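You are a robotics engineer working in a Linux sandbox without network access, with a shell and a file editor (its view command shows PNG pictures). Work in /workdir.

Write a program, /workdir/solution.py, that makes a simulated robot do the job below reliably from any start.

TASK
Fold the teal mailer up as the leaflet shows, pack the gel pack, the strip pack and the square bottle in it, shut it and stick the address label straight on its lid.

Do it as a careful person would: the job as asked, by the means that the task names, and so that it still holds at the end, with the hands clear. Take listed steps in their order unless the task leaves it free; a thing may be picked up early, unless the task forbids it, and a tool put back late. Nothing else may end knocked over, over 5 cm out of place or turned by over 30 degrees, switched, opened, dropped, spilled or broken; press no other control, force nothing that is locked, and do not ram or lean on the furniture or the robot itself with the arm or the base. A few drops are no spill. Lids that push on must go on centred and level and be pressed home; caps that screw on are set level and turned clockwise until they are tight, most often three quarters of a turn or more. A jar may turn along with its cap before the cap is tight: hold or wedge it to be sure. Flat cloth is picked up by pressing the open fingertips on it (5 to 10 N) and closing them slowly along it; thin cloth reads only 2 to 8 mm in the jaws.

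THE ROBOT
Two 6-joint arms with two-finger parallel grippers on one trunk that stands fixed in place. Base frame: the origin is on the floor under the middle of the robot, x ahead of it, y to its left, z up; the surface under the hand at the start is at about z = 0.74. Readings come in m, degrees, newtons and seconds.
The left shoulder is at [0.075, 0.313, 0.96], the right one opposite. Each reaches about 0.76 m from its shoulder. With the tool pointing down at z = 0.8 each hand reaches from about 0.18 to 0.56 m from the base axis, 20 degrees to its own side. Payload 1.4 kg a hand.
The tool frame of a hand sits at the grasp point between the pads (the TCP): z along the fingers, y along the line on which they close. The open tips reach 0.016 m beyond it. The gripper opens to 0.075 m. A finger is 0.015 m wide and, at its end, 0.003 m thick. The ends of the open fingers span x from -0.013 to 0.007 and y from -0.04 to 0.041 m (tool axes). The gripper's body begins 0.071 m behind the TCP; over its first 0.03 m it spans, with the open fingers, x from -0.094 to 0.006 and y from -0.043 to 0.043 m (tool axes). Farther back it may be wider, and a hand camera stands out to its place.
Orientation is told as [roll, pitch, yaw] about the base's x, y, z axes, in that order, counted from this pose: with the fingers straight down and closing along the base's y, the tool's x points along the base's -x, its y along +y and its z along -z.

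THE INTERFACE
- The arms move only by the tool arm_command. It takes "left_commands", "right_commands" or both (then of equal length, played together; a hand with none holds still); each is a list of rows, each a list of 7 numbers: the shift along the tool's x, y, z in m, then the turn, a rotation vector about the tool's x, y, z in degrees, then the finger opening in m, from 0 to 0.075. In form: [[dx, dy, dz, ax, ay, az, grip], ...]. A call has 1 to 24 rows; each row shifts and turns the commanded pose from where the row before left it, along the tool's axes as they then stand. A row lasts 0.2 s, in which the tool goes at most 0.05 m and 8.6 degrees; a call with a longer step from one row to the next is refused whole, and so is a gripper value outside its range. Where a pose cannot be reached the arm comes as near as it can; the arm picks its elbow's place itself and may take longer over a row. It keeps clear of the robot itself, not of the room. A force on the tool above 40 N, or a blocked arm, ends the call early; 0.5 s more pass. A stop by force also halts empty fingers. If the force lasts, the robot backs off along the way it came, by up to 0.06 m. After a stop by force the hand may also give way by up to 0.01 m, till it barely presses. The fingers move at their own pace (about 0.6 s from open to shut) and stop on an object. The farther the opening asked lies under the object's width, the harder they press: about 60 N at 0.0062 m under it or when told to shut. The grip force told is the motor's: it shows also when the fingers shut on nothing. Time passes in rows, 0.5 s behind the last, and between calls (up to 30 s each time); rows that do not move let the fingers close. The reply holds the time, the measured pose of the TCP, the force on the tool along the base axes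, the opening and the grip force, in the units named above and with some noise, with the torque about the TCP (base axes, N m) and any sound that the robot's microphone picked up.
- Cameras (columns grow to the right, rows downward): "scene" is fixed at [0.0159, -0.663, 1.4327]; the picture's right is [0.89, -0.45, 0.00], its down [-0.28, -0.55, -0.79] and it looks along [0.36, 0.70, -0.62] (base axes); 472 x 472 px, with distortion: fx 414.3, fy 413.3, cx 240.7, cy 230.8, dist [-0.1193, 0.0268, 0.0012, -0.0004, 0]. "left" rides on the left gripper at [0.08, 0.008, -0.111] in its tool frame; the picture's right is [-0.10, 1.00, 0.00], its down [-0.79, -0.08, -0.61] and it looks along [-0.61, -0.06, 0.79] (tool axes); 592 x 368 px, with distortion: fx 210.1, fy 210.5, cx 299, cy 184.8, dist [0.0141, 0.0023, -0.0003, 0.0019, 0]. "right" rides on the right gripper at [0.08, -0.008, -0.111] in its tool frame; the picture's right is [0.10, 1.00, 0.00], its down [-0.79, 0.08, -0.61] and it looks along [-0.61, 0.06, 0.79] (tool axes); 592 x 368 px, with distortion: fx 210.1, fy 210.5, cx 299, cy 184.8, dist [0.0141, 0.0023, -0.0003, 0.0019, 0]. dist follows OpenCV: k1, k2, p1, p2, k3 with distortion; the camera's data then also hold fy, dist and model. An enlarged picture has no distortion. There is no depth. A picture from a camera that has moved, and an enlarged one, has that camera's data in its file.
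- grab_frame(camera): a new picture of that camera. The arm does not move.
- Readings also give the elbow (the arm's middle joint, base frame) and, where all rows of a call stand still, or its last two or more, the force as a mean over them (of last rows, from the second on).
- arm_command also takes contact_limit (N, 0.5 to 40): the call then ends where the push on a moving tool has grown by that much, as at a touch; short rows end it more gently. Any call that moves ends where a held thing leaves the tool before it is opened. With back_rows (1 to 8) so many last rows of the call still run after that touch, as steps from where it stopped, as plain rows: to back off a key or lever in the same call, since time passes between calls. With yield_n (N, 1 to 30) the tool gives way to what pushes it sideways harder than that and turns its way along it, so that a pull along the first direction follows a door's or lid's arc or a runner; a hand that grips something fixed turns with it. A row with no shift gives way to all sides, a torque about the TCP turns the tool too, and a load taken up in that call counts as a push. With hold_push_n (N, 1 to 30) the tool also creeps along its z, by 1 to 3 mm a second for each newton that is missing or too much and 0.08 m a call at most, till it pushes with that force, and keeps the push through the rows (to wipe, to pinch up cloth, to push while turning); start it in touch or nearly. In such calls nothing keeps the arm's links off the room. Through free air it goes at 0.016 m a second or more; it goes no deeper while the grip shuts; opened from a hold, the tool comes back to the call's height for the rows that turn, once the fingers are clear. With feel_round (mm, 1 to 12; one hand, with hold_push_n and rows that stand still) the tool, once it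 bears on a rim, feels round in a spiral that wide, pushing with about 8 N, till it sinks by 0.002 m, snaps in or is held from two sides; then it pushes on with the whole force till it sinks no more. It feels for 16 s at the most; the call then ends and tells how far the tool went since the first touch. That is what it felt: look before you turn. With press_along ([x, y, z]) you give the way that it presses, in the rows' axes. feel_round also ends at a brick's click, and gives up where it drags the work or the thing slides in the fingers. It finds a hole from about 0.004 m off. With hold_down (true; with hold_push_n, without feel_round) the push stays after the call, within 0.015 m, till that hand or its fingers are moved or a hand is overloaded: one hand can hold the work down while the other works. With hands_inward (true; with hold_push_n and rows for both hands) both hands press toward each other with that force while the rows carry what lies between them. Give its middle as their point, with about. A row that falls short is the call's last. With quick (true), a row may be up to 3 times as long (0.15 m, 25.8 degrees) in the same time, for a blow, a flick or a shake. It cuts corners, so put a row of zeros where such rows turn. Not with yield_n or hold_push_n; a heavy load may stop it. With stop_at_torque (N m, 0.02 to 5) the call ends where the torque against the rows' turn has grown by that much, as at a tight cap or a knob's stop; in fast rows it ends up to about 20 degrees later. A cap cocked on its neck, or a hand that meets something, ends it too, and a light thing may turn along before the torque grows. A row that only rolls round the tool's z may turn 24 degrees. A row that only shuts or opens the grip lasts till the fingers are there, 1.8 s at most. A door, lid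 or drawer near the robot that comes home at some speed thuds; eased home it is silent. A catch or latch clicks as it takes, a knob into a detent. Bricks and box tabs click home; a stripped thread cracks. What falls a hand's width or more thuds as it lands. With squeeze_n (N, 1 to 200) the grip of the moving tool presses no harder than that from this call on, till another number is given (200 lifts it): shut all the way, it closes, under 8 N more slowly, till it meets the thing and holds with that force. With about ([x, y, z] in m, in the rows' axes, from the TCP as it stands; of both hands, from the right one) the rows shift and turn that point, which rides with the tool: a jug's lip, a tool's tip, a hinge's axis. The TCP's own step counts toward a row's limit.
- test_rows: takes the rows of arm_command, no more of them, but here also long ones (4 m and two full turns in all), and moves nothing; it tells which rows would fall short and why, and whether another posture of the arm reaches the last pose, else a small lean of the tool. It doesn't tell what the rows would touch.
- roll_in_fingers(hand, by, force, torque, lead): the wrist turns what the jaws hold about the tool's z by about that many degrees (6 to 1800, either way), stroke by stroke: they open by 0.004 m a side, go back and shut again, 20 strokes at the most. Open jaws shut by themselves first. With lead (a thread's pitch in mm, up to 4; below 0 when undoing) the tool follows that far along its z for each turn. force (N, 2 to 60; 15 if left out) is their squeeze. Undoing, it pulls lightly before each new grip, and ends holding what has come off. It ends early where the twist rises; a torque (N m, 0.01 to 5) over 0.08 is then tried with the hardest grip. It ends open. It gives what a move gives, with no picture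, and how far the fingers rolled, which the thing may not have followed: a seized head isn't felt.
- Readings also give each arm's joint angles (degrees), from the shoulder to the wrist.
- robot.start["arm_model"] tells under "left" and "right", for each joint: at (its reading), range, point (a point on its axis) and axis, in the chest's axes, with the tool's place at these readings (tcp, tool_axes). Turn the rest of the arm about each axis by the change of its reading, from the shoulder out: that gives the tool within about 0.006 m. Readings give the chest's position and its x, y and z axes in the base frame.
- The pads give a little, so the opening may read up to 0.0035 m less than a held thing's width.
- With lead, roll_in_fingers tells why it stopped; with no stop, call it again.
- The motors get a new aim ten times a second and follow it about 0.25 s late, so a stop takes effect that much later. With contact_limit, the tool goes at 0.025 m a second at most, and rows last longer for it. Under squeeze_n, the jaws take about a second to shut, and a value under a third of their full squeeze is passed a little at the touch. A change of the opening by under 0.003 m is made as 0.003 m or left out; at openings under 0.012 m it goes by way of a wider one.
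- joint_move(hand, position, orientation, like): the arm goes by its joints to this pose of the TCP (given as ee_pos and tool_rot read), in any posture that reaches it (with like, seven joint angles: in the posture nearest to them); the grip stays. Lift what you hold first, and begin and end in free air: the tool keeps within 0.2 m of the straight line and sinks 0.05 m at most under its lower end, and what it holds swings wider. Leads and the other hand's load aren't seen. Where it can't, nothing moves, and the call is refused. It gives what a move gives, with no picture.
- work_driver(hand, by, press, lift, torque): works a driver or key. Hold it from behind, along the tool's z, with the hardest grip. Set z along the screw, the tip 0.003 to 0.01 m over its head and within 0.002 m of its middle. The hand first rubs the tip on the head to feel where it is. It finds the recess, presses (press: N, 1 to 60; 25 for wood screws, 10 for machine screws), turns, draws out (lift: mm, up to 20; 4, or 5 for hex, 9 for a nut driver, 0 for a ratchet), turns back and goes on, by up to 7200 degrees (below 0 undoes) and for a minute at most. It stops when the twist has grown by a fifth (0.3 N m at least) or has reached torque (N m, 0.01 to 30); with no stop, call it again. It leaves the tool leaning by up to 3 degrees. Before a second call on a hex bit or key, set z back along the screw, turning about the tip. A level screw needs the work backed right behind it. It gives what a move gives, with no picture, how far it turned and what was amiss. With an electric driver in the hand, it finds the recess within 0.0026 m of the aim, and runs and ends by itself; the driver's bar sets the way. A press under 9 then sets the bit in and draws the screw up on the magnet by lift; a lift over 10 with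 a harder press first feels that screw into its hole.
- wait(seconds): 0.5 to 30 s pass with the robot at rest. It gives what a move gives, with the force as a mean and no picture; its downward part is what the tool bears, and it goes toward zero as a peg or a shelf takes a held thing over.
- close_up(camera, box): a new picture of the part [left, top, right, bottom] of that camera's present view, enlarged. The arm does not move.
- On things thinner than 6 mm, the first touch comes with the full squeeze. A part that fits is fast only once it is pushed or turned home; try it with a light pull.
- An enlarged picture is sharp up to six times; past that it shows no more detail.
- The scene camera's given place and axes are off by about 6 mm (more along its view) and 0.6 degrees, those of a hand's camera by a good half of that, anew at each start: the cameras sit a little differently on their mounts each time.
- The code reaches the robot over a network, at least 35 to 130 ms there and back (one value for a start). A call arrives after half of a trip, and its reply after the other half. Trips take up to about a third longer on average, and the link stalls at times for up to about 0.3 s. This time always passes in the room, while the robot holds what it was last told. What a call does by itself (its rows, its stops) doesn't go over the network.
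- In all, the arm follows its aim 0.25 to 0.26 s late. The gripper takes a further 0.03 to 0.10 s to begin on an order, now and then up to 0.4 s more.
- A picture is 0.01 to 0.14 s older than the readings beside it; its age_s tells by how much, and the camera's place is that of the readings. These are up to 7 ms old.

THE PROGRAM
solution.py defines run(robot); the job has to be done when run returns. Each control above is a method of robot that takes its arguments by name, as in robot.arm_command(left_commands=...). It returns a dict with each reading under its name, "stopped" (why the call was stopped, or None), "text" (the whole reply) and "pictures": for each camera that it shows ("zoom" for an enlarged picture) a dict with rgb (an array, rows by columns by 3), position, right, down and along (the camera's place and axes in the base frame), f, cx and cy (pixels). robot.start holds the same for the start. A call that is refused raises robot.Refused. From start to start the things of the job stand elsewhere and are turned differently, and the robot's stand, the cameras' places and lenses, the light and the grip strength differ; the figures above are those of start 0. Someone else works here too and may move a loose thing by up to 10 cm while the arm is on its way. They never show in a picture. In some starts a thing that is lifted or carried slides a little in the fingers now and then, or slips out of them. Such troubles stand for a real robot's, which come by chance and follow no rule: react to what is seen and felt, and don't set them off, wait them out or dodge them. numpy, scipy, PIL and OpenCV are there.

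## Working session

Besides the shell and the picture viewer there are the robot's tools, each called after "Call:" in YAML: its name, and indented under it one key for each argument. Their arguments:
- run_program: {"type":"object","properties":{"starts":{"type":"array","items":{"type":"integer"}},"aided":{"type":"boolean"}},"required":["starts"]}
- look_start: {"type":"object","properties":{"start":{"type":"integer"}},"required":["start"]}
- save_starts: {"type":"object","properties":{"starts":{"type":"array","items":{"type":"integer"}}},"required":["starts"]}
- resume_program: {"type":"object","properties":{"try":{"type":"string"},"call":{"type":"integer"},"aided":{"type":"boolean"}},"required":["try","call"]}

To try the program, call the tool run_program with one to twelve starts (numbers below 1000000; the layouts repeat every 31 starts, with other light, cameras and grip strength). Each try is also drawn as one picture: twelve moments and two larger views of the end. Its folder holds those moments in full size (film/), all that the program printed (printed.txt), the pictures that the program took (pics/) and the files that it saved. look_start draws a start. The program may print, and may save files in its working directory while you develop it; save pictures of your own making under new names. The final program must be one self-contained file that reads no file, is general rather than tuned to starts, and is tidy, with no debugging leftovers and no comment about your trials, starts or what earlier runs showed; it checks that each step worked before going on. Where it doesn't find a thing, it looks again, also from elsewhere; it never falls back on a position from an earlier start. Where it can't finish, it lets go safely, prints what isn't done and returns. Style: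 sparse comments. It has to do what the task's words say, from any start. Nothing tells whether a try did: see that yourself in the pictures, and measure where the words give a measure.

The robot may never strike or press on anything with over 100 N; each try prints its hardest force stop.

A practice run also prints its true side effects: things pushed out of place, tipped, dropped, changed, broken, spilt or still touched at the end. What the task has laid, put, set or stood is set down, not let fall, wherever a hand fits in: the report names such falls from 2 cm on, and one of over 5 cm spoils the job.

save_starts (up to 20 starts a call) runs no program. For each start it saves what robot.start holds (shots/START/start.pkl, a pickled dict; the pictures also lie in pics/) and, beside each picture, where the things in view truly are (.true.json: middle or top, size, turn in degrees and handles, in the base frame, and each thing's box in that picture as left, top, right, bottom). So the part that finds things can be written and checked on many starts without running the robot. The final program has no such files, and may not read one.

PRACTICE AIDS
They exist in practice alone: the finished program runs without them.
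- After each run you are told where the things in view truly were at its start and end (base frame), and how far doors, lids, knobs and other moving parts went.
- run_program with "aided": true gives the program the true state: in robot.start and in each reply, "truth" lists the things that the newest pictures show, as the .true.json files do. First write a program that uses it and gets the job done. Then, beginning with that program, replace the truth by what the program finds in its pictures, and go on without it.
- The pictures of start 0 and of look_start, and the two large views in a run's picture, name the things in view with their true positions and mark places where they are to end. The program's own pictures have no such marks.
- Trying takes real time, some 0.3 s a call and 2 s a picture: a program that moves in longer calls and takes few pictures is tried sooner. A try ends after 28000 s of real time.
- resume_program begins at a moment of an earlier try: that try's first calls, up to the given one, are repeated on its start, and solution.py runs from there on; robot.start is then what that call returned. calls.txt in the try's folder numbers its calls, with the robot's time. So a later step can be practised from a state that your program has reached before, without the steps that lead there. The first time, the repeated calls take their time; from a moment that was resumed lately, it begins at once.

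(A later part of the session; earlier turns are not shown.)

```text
truly, parts that move: teal mailer right front ear turns from 90 (shut) to 0 (open) degrees: -0 at the start, -51.9 to 140.9 on the way, 89.5 at the end; teal mailer front wall turns from 90 (shut) to 0 (open) degrees: -0 at the start, -0 to 154.4 on the way, 89.3 at the end; teal mailer left inner wall turns from 90 (shut) to 0 (open) degrees: 0 at the start, 0 to 105.1 on the way, 93.8 at the end; teal mailer left wall top turns from 90 (shut) to 0 (open) degrees: 0 at the start, 0 to 98.6 on the way, 85.5 at the end; teal mailer right outer wall turns from 90 (shut) to 0 (open) degrees: -0 at the start, -0.1 to 90.5 on the way, 89.6 at the end; teal mailer left front ear turns from 90 (shut) to 0 (open) degrees: -0 at the start, -51.9 to 160.6 on the way, 89.5 at the end; teal mailer left outer wall turns from 90 (shut) to 0 (open) degrees: -0 at the start, -0 to 90.5 on the way, 89.5 at the end; teal mailer right wall top turns from 90 (shut) to 0 (open) degrees: 0 at the start, 0 to 99 on the way, 84.1 at the end
The mailer is folded, packed, shut and labelled.

start 1030: the program ran to its end; ended at 947 s after 570 calls; force stops 0; side effects: none; picture: runs/148_start1030/film.png
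truly, at the start (base frame, m): teal mailer middle [0.366, -0.105, 0.742], turned -28.0 degrees; gel pack middle [0.497, 0.347, 0.748], turned 65.0 degrees; teal mailer inside top [0.368, -0.102, 0.743], turned -28.0 degrees; strip pack middle [0.275, 0.154, 0.748], turned 10.0 degrees; square bottle middle [0.325, 0.263, 0.755], turned 125.0 degrees; address label middle [0.476, -0.406, 0.815], turned -72.0 degrees; teal mailer front wall middle [0.328, -0.179, 0.742], turned to -0.0 degrees (shut 90.0, open 0.0); teal mailer right front ear middle [0.433, -0.233, 0.742], turned to -0.0 degrees (shut 90.0, open 0.0); teal mailer right outer wall middle [0.479, -0.165, 0.742], turned to -0.0 degrees (shut 90.0, open 0.0); teal mailer right wall top middle [0.508, -0.18, 0.742], turned to -0.0 degrees (shut 90.0, open 0.0); teal mailer right inner wall middle [0.536, -0.195, 0.742], turned to -0.0 degrees (shut 90.0, open 0.0); teal mailer back wall middle [0.405, -0.032, 0.742], turned to -0.1 degrees (shut 90.0, open 0.0); teal mailer right back ear middle [0.51, -0.089, 0.742], turned to -0.0 degrees (shut 90.0, open 0.0); teal mailer left front ear middle [0.223, -0.122, 0.742], turned to -0.0 degrees (shut 90.0, open 0.0); teal mailer left outer wall middle [0.254, -0.046, 0.742], turned to -0.1 degrees (shut 90.0, open 0.0); teal mailer left lid wing middle [0.348, 0.091, 0.742], turned to 0.0 degrees (shut 90.0, open 0.0)
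truly, at the end (base frame, m): teal mailer middle [0.419, -0.015, 0.741], turned -78.0 degrees; gel pack middle [0.41, 0.005, 0.751], turned -77.0 degrees; strip pack middle [0.408, 0.01, 0.768], turned -77.0 degrees; square bottle middle [0.436, -0.06, 0.758], turned 13.0 degrees; address label middle [0.421, -0.036, 0.799], turned -78.0 degrees; teal mailer left wall top middle [0.398, 0.078, 0.8], turned to 88.0 degrees (shut 90.0, open 0.0); teal mailer right wall top middle [0.439, -0.108, 0.8], turned to 84.9 degrees (shut 90.0, open 0.0); teal mailer right front ear middle [0.409, -0.114, 0.769], turned to 89.5 degrees (shut 90.0, open 0.0); teal mailer left front ear middle [0.369, 0.072, 0.769], turned to 89.5 degrees (shut 90.0, open 0.0); teal mailer left outer wall middle [0.398, 0.082, 0.771], turned to 89.5 degrees (shut 90.0, open 0.0); teal mailer left inner wall middle [0.399, 0.075, 0.771], turned to 91.3 degrees (shut 90.0, open 0.0); label feeder middle [0.512, -0.395, 0.777], turned -72.0 degrees; teal mailer left lid wing middle [0.402, 0.066, 0.777], turned to 103.3 degrees (shut 90.0, open 0.0); teal mailer right outer wall middle [0.439, -0.111, 0.771], turned to 89.5 degrees (shut 90.0, open 0.0); teal mailer right inner wall middle [0.438, -0.104, 0.772], turned to 94.4 degrees (shut 90.0, open 0.0); teal mailer right lid wing middle [0.437, -0.095, 0.776], turned to 103.2 degrees (shut 90.0, open 0.0)
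truly, parts that move: teal mailer front wall turns from 90 (shut) to 0 (open) degrees: -0 at the start, -0 to 153.8 on the way, 89.3 at the end; teal mailer right front ear turns from 90 (shut) to 0 (open) degrees: -0 at the start, -49.7 to 138 on the way, 89.5 at the end; teal mailer right outer wall turns from 90 (shut) to 0 (open) degrees: -0 at the start, -0 to 90.5 on the way, 89.5 at the end; teal mailer right wall top turns from 90 (shut) to 0 (open) degrees: -0 at the start, -0 to 98.9 on the way, 84.9 at the end; teal mailer right inner wall turns from 90 (shut) to 0 (open) degrees: -0 at the start, -0 to 107.5 on the way, 94.4 at the end; teal mailer back wall turns from 90 (shut) to 0 (open) degrees: -0.1 at the start, -0.3 to 134.5 on the way, 91.2 at the end; teal mailer right back ear turns from 90 (shut) to 0 (open) degrees: -0 at the start, -0.6 to 146.2 on the way, 89.5 at the end; teal mailer left front ear turns from 90 (shut) to 0 (open) degrees: -0 at the start, -49.7 to 154.7 on the way, 89.5 at the end
The mailer is folded, packed, shut and labelled.

start 1031: the program ran to its end; ended at 132 s after 73 calls; force stops 0; side effects: none; picture: runs/148_start1031/film.png
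truly, at the start (base frame, m): teal mailer middle [0.306, 0.038, 0.741], turned -103.0 degrees; gel pack middle [0.53, 0.139, 0.75], turned -23.0 degrees; teal mailer inside top [0.31, 0.037, 0.743], turned -103.0 degrees; strip pack middle [0.548, 0.256, 0.748], turned -48.0 degrees; square bottle middle [0.305, 0.366, 0.755], turned 125.0 degrees; address label middle [0.378, -0.392, 0.815], turned -59.0 degrees; teal mailer right back ear middle [0.358, -0.097, 0.741], turned to -0.0 degrees (shut 90.0, open 0.0); teal mailer left inner wall middle [0.35, 0.224, 0.741], turned to -0.0 degrees (shut 90.0, open 0.0); teal mailer right outer wall middle [0.277, -0.086, 0.741], turned to 0.0 degrees (shut 90.0, open 0.0); teal mailer right wall top middle [0.27, -0.118, 0.741], turned to 0.0 degrees (shut 90.0, open 0.0); teal mailer left wall top middle [0.343, 0.193, 0.741], turned to -0.0 degrees (shut 90.0, open 0.0); teal mailer right inner wall middle [0.262, -0.149, 0.741], turned to 0.0 degrees (shut 90.0, open 0.0); teal mailer left outer wall middle [0.335, 0.162, 0.741], turned to -0.0 degrees (shut 90.0, open 0.0); teal mailer left front ear middle [0.254, 0.172, 0.741], turned to -0.0 degrees (shut 90.0, open 0.0); teal mailer right lid wing middle [0.442, -0.106, 0.741], turned to 0.0 degrees (shut 90.0, open 0.0); teal mailer back wall middle [0.387, 0.019, 0.741], turned to 0.0 degrees (shut 90.0, open 0.0)
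truly, at the end (base frame, m): teal mailer middle [0.306, 0.038, 0.742], turned -103.0 degrees; gel pack middle [0.478, 0.395, 0.748], turned -30.0 degrees; teal mailer inside top [0.31, 0.037, 0.743], turned -103.0 degrees; strip pack middle [0.513, 0.496, 0.748], turned -60.0 degrees; square bottle middle [0.305, 0.491, 0.755], turned 120.0 degrees; address label middle [0.378, -0.392, 0.815], turned -59.0 degrees; label feeder middle [0.41, -0.373, 0.777], turned -59.0 degrees; teal mailer left inner wall middle [0.35, 0.224, 0.742], turned to -0.0 degrees (shut 90.0, open 0.0); teal mailer left wall top middle [0.343, 0.193, 0.742], turned to -0.0 degrees (shut 90.0, open 0.0); teal mailer left front ear middle [0.254, 0.172, 0.742], turned to -0.0 degrees (shut 90.0, open 0.0); teal mailer left outer wall middle [0.335, 0.162, 0.742], turned to -0.0 degrees (shut 90.0, open 0.0); teal mailer right inner wall middle [0.262, -0.149, 0.742], turned to 0.0 degrees (shut 90.0, open 0.0); teal mailer right wall top middle [0.269, -0.118, 0.742], turned to 0.0 degrees (shut 90.0, open 0.0); teal mailer left back ear middle [0.413, 0.134, 0.742], turned to -0.0 degrees (shut 90.0, open 0.0); teal mailer right back ear middle [0.358, -0.097, 0.742], turned to -0.0 degrees (shut 90.0, open 0.0); teal mailer right outer wall middle [0.277, -0.086, 0.742], turned to 0.0 degrees (shut 90.0, open 0.0)
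truly, parts that move: teal mailer right back ear turns from 90 (shut) to 0 (open) degrees: -0 at the start, -0 to -0 on the way, -0 at the end; teal mailer left inner wall turns from 90 (shut) to 0 (open) degrees: -0 at the start, -0 to -0 on the way, -0 at the end; teal mailer right outer wall turns from 90 (shut) to 0 (open) degrees: 0 at the start, 0 to 0 on the way, 0 at the end; teal mailer right wall top turns from 90 (shut) to 0 (open) degrees: 0 at the start, 0 to 0 on the way, 0 at the end; teal mailer left wall top turns from 90 (shut) to 0 (open) degrees: -0 at the start, -0 to -0 on the way, -0 at the end; teal mailer right inner wall turns from 90 (shut) to 0 (open) degrees: 0 at the start, 0 to 0 on the way, 0 at the end; teal mailer left outer wall turns from 90 (shut) to 0 (open) degrees: -0 at the start, -0 to -0 on the way, -0 at the end; teal mailer left front ear turns from 90 (shut) to 0 (open) degrees: -0 at the start, -0 to -0 on the way, -0 at the end
Stopped: the hands have no room. Not done: fold the front wall, fold the back wall, fold the side walls, pack, fold the lid in, see that it is shut, stick the label straight.

start 1032: the program ran to its end; ended at 970 s after 589 calls; force stops 1, the hardest at 40 N; side effects: none; picture: runs/148_start1032/film.png
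truly, at the start (base frame, m): teal mailer middle [0.445, 0.014, 0.741], turned -60.0 degrees; gel pack middle [0.564, 0.258, 0.75], turned 93.0 degrees; teal mailer inside top [0.449, 0.016, 0.743], turned -60.0 degrees; strip pack middle [0.435, 0.327, 0.748], turned -3.0 degrees; square bottle middle [0.344, 0.281, 0.755], turned 99.0 degrees; address label middle [0.645, -0.225, 0.815], turned -93.0 degrees; teal mailer left inner wall middle [0.348, 0.179, 0.741], turned to -0.0 degrees (shut 90.0, open 0.0); teal mailer left wall top middle [0.364, 0.152, 0.741], turned to -0.0 degrees (shut 90.0, open 0.0); teal mailer front wall middle [0.374, -0.028, 0.741], turned to 0.0 degrees (shut 90.0, open 0.0); teal mailer left outer wall middle [0.381, 0.124, 0.741], turned to -0.0 degrees (shut 90.0, open 0.0); teal mailer left back ear middle [0.456, 0.158, 0.742], turned to 0.0 degrees (shut 90.0, open 0.0); teal mailer left front ear middle [0.315, 0.075, 0.741], turned to -0.0 degrees (shut 90.0, open 0.0); teal mailer right front ear middle [0.435, -0.13, 0.741], turned to -0.0 degrees (shut 90.0, open 0.0); teal mailer left lid wing middle [0.533, 0.191, 0.741], turned to -0.0 degrees (shut 90.0, open 0.0); teal mailer right outer wall middle [0.51, -0.096, 0.741], turned to -0.0 degrees (shut 90.0, open 0.0); teal mailer back wall middle [0.517, 0.056, 0.741], turned to -0.0 degrees (shut 90.0, open 0.0)
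truly, at the end (base frame, m): teal mailer middle [0.394, 0.003, 0.741], turned -81.0 degrees; gel pack middle [0.384, 0.024, 0.751], turned -81.0 degrees; strip pack middle [0.385, 0.026, 0.768], turned -81.0 degrees; square bottle middle [0.408, -0.043, 0.758], turned 9.0 degrees; address label middle [0.396, -0.02, 0.799], turned -82.0 degrees; teal mailer right wall top middle [0.408, -0.091, 0.799], turned to 92.0 degrees (shut 90.0, open 0.0); teal mailer left wall top middle [0.38, 0.097, 0.799], turned to 92.6 degrees (shut 90.0, open 0.0); teal mailer right front ear middle [0.378, -0.095, 0.769], turned to 89.5 degrees (shut 90.0, open 0.0); teal mailer right outer wall middle [0.408, -0.094, 0.771], turned to 89.5 degrees (shut 90.0, open 0.0); teal mailer left front ear middle [0.349, 0.093, 0.769], turned to 89.5 degrees (shut 90.0, open 0.0); teal mailer right inner wall middle [0.407, -0.087, 0.771], turned to 87.2 degrees (shut 90.0, open 0.0); teal mailer left outer wall middle [0.379, 0.101, 0.771], turned to 89.5 degrees (shut 90.0, open 0.0); teal mailer right lid wing middle [0.407, -0.078, 0.777], turned to 103.2 degrees (shut 90.0, open 0.0); teal mailer left inner wall middle [0.38, 0.094, 0.771], turned to 86.6 degrees (shut 90.0, open 0.0); teal mailer left lid wing middle [0.382, 0.084, 0.777], turned to 103.3 degrees (shut 90.0, open 0.0); teal mailer front wall middle [0.34, -0.005, 0.77], turned to 89.3 degrees (shut 90.0, open 0.0)
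truly, parts that move: teal mailer left inner wall turns from 90 (shut) to 0 (open) degrees: -0 at the start, -0.1 to 107.5 on the way, 86.6 at the end; teal mailer left wall top turns from 90 (shut) to 0 (open) degrees: -0 at the start, -0.1 to 98.4 on the way, 92.6 at the end; teal mailer front wall turns from 90 (shut) to 0 (open) degrees: 0 at the start, 0 to 155.4 on the way, 89.3 at the end; teal mailer left outer wall turns from 90 (shut) to 0 (open) degrees: -0 at the start, -0 to 90.5 on the way, 89.5 at the end; teal mailer left back ear turns from 90 (shut) to 0 (open) degrees: 0 at the start, -1.9 to 147.4 on the way, 89.5 at the end; teal mailer left front ear turns from 90 (shut) to 0 (open) degrees: -0 at the start, -55.2 to 162.7 on the way, 89.5 at the end; teal mailer right front ear turns from 90 (shut) to 0 (open) degrees: -0 at the start, -55.2 to 142.5 on the way, 89.5 at the end; teal mailer left lid wing turns from 90 (shut) to 0 (open) degrees: -0 at the start, -0.4 to 172 on the way, 103.3 at the end
The mailer is folded, packed, shut and labelled.

start 1033: the program ran to its end; ended at 962 s after 589 calls; force stops 0; side effects: none; picture: runs/148_start1033/film.png
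truly, at the start (base frame, m): teal mailer middle [0.458, -0.055, 0.742], turned -116.0 degrees; gel pack middle [0.365, 0.314, 0.748], turned 165.0 degrees; teal mailer inside top [0.461, -0.057, 0.743], turned -116.0 degrees; strip pack middle [0.617, 0.219, 0.748], turned 171.0 degrees; square bottle middle [0.438, 0.219, 0.755], turned -21.0 degrees; address label middle [0.502, -0.387, 0.815], turned -74.0 degrees; teal mailer right front ear middle [0.332, -0.125, 0.742], turned to -0.0 degrees (shut 90.0, open 0.0); teal mailer right outer wall middle [0.401, -0.169, 0.742], turned to -0.0 degrees (shut 90.0, open 0.0); teal mailer right wall top middle [0.387, -0.198, 0.742], turned to -0.0 degrees (shut 90.0, open 0.0); teal mailer front wall middle [0.383, -0.019, 0.742], turned to -0.0 degrees (shut 90.0, open 0.0); teal mailer right inner wall middle [0.373, -0.227, 0.742], turned to -0.0 degrees (shut 90.0, open 0.0); teal mailer left front ear middle [0.437, 0.087, 0.742], turned to -0.0 degrees (shut 90.0, open 0.0); teal mailer right back ear middle [0.478, -0.198, 0.742], turned to -0.0 degrees (shut 90.0, open 0.0); teal mailer back wall middle [0.532, -0.092, 0.742], turned to -0.0 degrees (shut 90.0, open 0.0); teal mailer left outer wall middle [0.514, 0.059, 0.742], turned to -0.0 degrees (shut 90.0, open 0.0); teal mailer left wall top middle [0.528, 0.088, 0.742], turned to -0.0 degrees (shut 90.0, open 0.0)
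truly, at the end (base frame, m): teal mailer middle [0.38, -0.011, 0.741], turned -92.0 degrees; gel pack middle [0.375, 0.01, 0.751], turned 89.0 degrees; strip pack middle [0.377, 0.014, 0.768], turned 88.0 degrees; square bottle middle [0.387, -0.061, 0.758], turned -4.0 degrees; address label middle [0.379, -0.031, 0.799], turned -93.0 degrees; teal mailer right wall top middle [0.377, -0.106, 0.8], turned to 81.4 degrees (shut 90.0, open 0.0); teal mailer left wall top middle [0.383, 0.084, 0.8], turned to 89.3 degrees (shut 90.0, open 0.0); teal mailer right front ear middle [0.346, -0.105, 0.769], turned to 89.5 degrees (shut 90.0, open 0.0); teal mailer left front ear middle [0.352, 0.085, 0.769], turned to 89.5 degrees (shut 90.0, open 0.0); teal mailer right outer wall middle [0.377, -0.11, 0.771], turned to 89.6 degrees (shut 90.0, open 0.0); teal mailer left outer wall middle [0.383, 0.087, 0.771], turned to 89.5 degrees (shut 90.0, open 0.0); teal mailer right inner wall middle [0.377, -0.102, 0.772], turned to 97.8 degrees (shut 90.0, open 0.0); teal mailer left inner wall middle [0.383, 0.08, 0.771], turned to 90.0 degrees (shut 90.0, open 0.0); teal mailer left lid wing middle [0.383, 0.071, 0.777], turned to 103.3 degrees (shut 90.0, open 0.0); label feeder middle [0.537, -0.377, 0.777], turned -74.0 degrees; teal mailer lid middle [0.38, -0.011, 0.797], turned to 91.4 degrees (shut 90.0, open 0.0)
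truly, parts that move: teal mailer right front ear turns from 90 (shut) to 0 (open) degrees: -0 at the start, -52.7 to 140 on the way, 89.5 at the end; teal mailer right outer wall turns from 90 (shut) to 0 (open) degrees: -0 at the start, -0 to 90.5 on the way, 89.6 at the end; teal mailer right wall top turns from 90 (shut) to 0 (open) degrees: -0 at the start, -0 to 98.2 on the way, 81.4 at the end; teal mailer front wall turns from 90 (shut) to 0 (open) degrees: -0 at the start, -0 to 154.6 on the way, 89.3 at the end; teal mailer right inner wall turns from 90 (shut) to 0 (open) degrees: -0 at the start, -0 to 106.9 on the way, 97.8 at the end; teal mailer left front ear turns from 90 (shut) to 0 (open) degrees: -0 at the start, -52.7 to 154.1 on the way, 89.5 at the end; teal mailer right back ear turns from 90 (shut) to 0 (open) degrees: -0 at the start, -0.2 to 149.6 on the way, 89.5 at the end; teal mailer back wall turns from 90 (shut) to 0 (open) degrees: -0 at the start, -1 to 134.3 on the way, 91.2 at the end
The mailer is folded, packed, shut and labelled.

start 1034: the program ran to its end; ended at 998 s after 611 calls; force stops 0; side effects: none; picture: runs/148_start1034/film.png
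truly, at the start (base frame, m): teal mailer middle [0.402, 0.042, 0.741], turned -83.0 degrees; gel pack middle [0.583, 0.184, 0.751], turned 113.0 degrees; teal mailer inside top [0.406, 0.043, 0.743], turned -83.0 degrees; strip pack middle [0.535, 0.328, 0.748], turned -71.0 degrees; square bottle middle [0.415, 0.261, 0.758], turned 93.0 degrees; address label middle [0.413, -0.413, 0.815], turned -115.0 degrees; teal mailer right front ear middle [0.336, -0.086, 0.741], turned to -0.0 degrees (shut 90.0, open 0.0); teal mailer right outer wall middle [0.418, -0.084, 0.741], turned to -0.0 degrees (shut 90.0, open 0.0); teal mailer right wall top middle [0.423, -0.116, 0.741], turned to 0.0 degrees (shut 90.0, open 0.0); teal mailer front wall middle [0.32, 0.032, 0.741], turned to -0.0 degrees (shut 90.0, open 0.0); teal mailer right inner wall middle [0.427, -0.148, 0.741], turned to 0.0 degrees (shut 90.0, open 0.0); teal mailer right back ear middle [0.498, -0.065, 0.741], turned to 0.0 degrees (shut 90.0, open 0.0); teal mailer back wall middle [0.485, 0.053, 0.741], turned to -0.0 degrees (shut 90.0, open 0.0); teal mailer left front ear middle [0.306, 0.149, 0.741], turned to -0.0 degrees (shut 90.0, open 0.0); teal mailer left outer wall middle [0.386, 0.169, 0.741], turned to -0.0 degrees (shut 90.0, open 0.0); teal mailer right lid wing middle [0.58, -0.044, 0.741], turned to 0.0 degrees (shut 90.0, open 0.0)
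truly, at the end (base frame, m): teal mailer middle [0.381, -0.005, 0.741], turned -87.0 degrees; gel pack middle [0.371, 0.018, 0.751], turned 93.0 degrees; strip pack middle [0.371, 0.021, 0.768], turned -87.0 degrees; square bottle middle [0.39, -0.053, 0.758], turned 2.0 degrees; address label middle [0.381, -0.029, 0.799], turned -87.0 degrees; teal mailer right wall top middle [0.385, -0.1, 0.8], turned to 85.3 degrees (shut 90.0, open 0.0); teal mailer left wall top middle [0.377, 0.09, 0.8], turned to 86.4 degrees (shut 90.0, open 0.0); teal mailer right front ear middle [0.354, -0.102, 0.769], turned to 89.5 degrees (shut 90.0, open 0.0); label feeder middle [0.447, -0.429, 0.777], turned -115.0 degrees; teal mailer right outer wall middle [0.385, -0.104, 0.771], turned to 89.5 degrees (shut 90.0, open 0.0); teal mailer left front ear middle [0.346, 0.088, 0.769], turned to 89.5 degrees (shut 90.0, open 0.0); teal mailer right inner wall middle [0.385, -0.097, 0.772], turned to 94.0 degrees (shut 90.0, open 0.0); teal mailer left outer wall middle [0.377, 0.093, 0.771], turned to 89.5 degrees (shut 90.0, open 0.0); teal mailer right lid wing middle [0.385, -0.087, 0.776], turned to 103.2 degrees (shut 90.0, open 0.0); teal mailer left inner wall middle [0.377, 0.086, 0.771], turned to 92.9 degrees (shut 90.0, open 0.0); teal mailer left lid wing middle [0.378, 0.077, 0.777], turned to 103.3 degrees (shut 90.0, open 0.0)
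truly, parts that move: teal mailer right front ear turns from 90 (shut) to 0 (open) degrees: -0 at the start, -52.8 to 141.2 on the way, 89.5 at the end; teal mailer right outer wall turns from 90 (shut) to 0 (open) degrees: -0 at the start, -0.8 to 90.5 on the way, 89.5 at the end; teal mailer right wall top turns from 90 (shut) to 0 (open) degrees: 0 at the start, 0 to 99.4 on the way, 85.3 at the end; teal mailer front wall turns from 90 (shut) to 0 (open) degrees: -0 at the start, -0 to 154.7 on the way, 89.3 at the end; teal mailer right inner wall turns from 90 (shut) to 0 (open) degrees: 0 at the start, 0 to 109.6 on the way, 94 at the end; teal mailer right back ear turns from 90 (shut) to 0 (open) degrees: 0 at the start, -0.3 to 145 on the way, 89.5 at the end; teal mailer back wall turns from 90 (shut) to 0 (open) degrees: -0 at the start, -0.3 to 134.4 on the way, 91.1 at the end; teal mailer left front ear turns from 90 (shut) to 0 (open) degrees: -0 at the start, -52.8 to 160.4 on the way, 89.5 at the end
The mailer is folded, packed, shut and labelled.

start 1035: the program ran to its end; ended at 1064 s after 581 calls; force stops 0; side effects: none; picture: runs/148_start1035/film.png
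truly, at the start (base frame, m): teal mailer middle [0.48, -0.122, 0.741], turned -117.0 degrees; gel pack middle [0.746, 0.212, 0.748], turned -104.0 degrees; teal mailer inside top [0.484, -0.124, 0.743], turned -117.0 degrees; strip pack middle [0.541, 0.177, 0.748], turned -111.0 degrees; square bottle middle [0.542, 0.329, 0.755], turned -148.0 degrees; address label middle [0.474, -0.426, 0.815], turned -120.0 degrees; manifold lid middle [0.443, 0.674, 0.765], turned -90.0 degrees; label feeder middle [0.506, -0.444, 0.777], turned -120.0 degrees; teal mailer right inner wall middle [0.394, -0.294, 0.741], turned to 0.0 degrees (shut 90.0, open 0.0); stopcock holder middle [0.55, 0.69, 0.748], turned -90.0 degrees; teal mailer right wall top middle [0.409, -0.265, 0.741], turned to 0.0 degrees (shut 90.0, open 0.0); teal mailer right outer wall middle [0.423, -0.236, 0.741], turned to -0.0 degrees (shut 90.0, open 0.0); teal mailer right back ear middle [0.5, -0.265, 0.741], turned to 0.0 degrees (shut 90.0, open 0.0); teal mailer right front ear middle [0.354, -0.192, 0.741], turned to -0.0 degrees (shut 90.0, open 0.0); teal mailer right lid wing middle [0.579, -0.293, 0.741], turned to 0.0 degrees (shut 90.0, open 0.0); gauge holder middle [0.64, 0.71, 0.749], turned -90.0 degrees
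truly, at the end (base frame, m): teal mailer middle [0.39, -0.006, 0.741], turned -91.0 degrees; gel pack middle [0.388, 0.017, 0.751], turned 88.0 degrees; strip pack middle [0.387, 0.016, 0.768], turned 88.0 degrees; square bottle middle [0.397, -0.056, 0.758], turned 178.0 degrees; address label middle [0.391, -0.029, 0.799], turned -91.0 degrees; teal mailer right wall top middle [0.388, -0.101, 0.8], turned to 86.2 degrees (shut 90.0, open 0.0); teal mailer left wall top middle [0.392, 0.089, 0.8], turned to 88.0 degrees (shut 90.0, open 0.0); teal mailer right front ear middle [0.357, -0.1, 0.769], turned to 89.5 degrees (shut 90.0, open 0.0); teal mailer left front ear middle [0.362, 0.09, 0.769], turned to 89.5 degrees (shut 90.0, open 0.0); teal mailer right outer wall middle [0.388, -0.104, 0.771], turned to 89.5 degrees (shut 90.0, open 0.0); teal mailer left outer wall middle [0.392, 0.093, 0.771], turned to 89.5 degrees (shut 90.0, open 0.0); teal mailer right inner wall middle [0.388, -0.097, 0.771], turned to 93.0 degrees (shut 90.0, open 0.0); teal mailer left inner wall middle [0.392, 0.085, 0.771], turned to 91.3 degrees (shut 90.0, open 0.0); teal mailer left lid wing middle [0.393, 0.076, 0.777], turned to 103.3 degrees (shut 90.0, open 0.0); label feeder middle [0.506, -0.444, 0.777], turned -120.0 degrees; teal mailer lid middle [0.39, -0.006, 0.797], turned to 91.3 degrees (shut 90.0, open 0.0)
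truly, parts that move: teal mailer right inner wall turns from 90 (shut) to 0 (open) degrees: 0 at the start, 0 to 108.8 on the way, 93 at the end; teal mailer right wall top turns from 90 (shut) to 0 (open) degrees: 0 at the start, 0 to 99.2 on the way, 86.2 at the end; teal mailer right outer wall turns from 90 (shut) to 0 (open) degrees: -0 at the start, -1.3 to 90.5 on the way, 89.5 at the end; teal mailer right back ear turns from 90 (shut) to 0 (open) degrees: 0 at the start, -0.1 to 147.5 on the way, 89.5 at the end; teal mailer right front ear turns from 90 (shut) to 0 (open) degrees: -0 at the start, -50.8 to 139.3 on the way, 89.5 at the end; teal mailer right lid wing turns from 90 (shut) to 0 (open) degrees: 0 at the start, 0 to 172 on the way, 103.3 at the end; teal mailer front wall turns from 90 (shut) to 0 (open) degrees: 0 at the start, 0 to 154.1 on the way, 89.2 at the end; teal mailer back wall turns from 90 (shut) to 0 (open) degrees: -0 at the start, -1.1 to 134.1 on the way, 91.2 at the end
The mailer is folded, packed, shut and labelled.
```

```bash
cd /workdir; cmp solution.py /tmp/final_c.py && echo same; grep -n "log(\|snap(\|SPY\|BLOB" solution.py; for s in 1024 1025 1031; do ls runs/148_start$s/pics | wc -l; ls runs/148_start$s/pics | tail -24 | tr '\n' ' '; echo; done
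```

```text
same
875:        r, g, b = cv2.split(np.log(rgb / self.tints.get(shot.camera, (190, 175, 150))).astype('f4'))
166
330_zoom.json 330_zoom.png 331_left.json 331_left.png 339_zoom.json 339_zoom.png 340_left.json 340_left.png 344_left.json 344_left.png 347_zoom.json 347_zoom.png 348_left.json 348_left.png 354_zoom.json 354_zoom.png 355_left.json 355_left.png 359_left.json 359_left.png 362_zoom.json 362_zoom.png 363_left.json 363_left.png 
240
556_zoom.json 556_zoom.png 558_right.json 558_right.png 570_zoom.json 570_zoom.png 572_zoom.json 572_zoom.png 576_zoom.json 576_zoom.png 578_zoom.json 578_zoom.png 581_zoom.json 581_zoom.png 583_zoom.json 583_zoom.png 587_zoom.json 587_zoom.png 589_zoom.json 589_zoom.png 617_zoom.json 617_zoom.png 619_zoom.json 619_zoom.png 
46
014_left.json 014_left.png 017_left.json 017_left.png 019_left.json 019_left.png 022_left.json 022_left.png 026_zoom.json 026_zoom.png 027_right.json 027_right.png 029_right.json 029_right.png 032_right.json 032_right.png 034_right.json 034_right.png 040_left.json 040_left.png 056_left.json 056_left.png 072_left.json 072_left.png 
```

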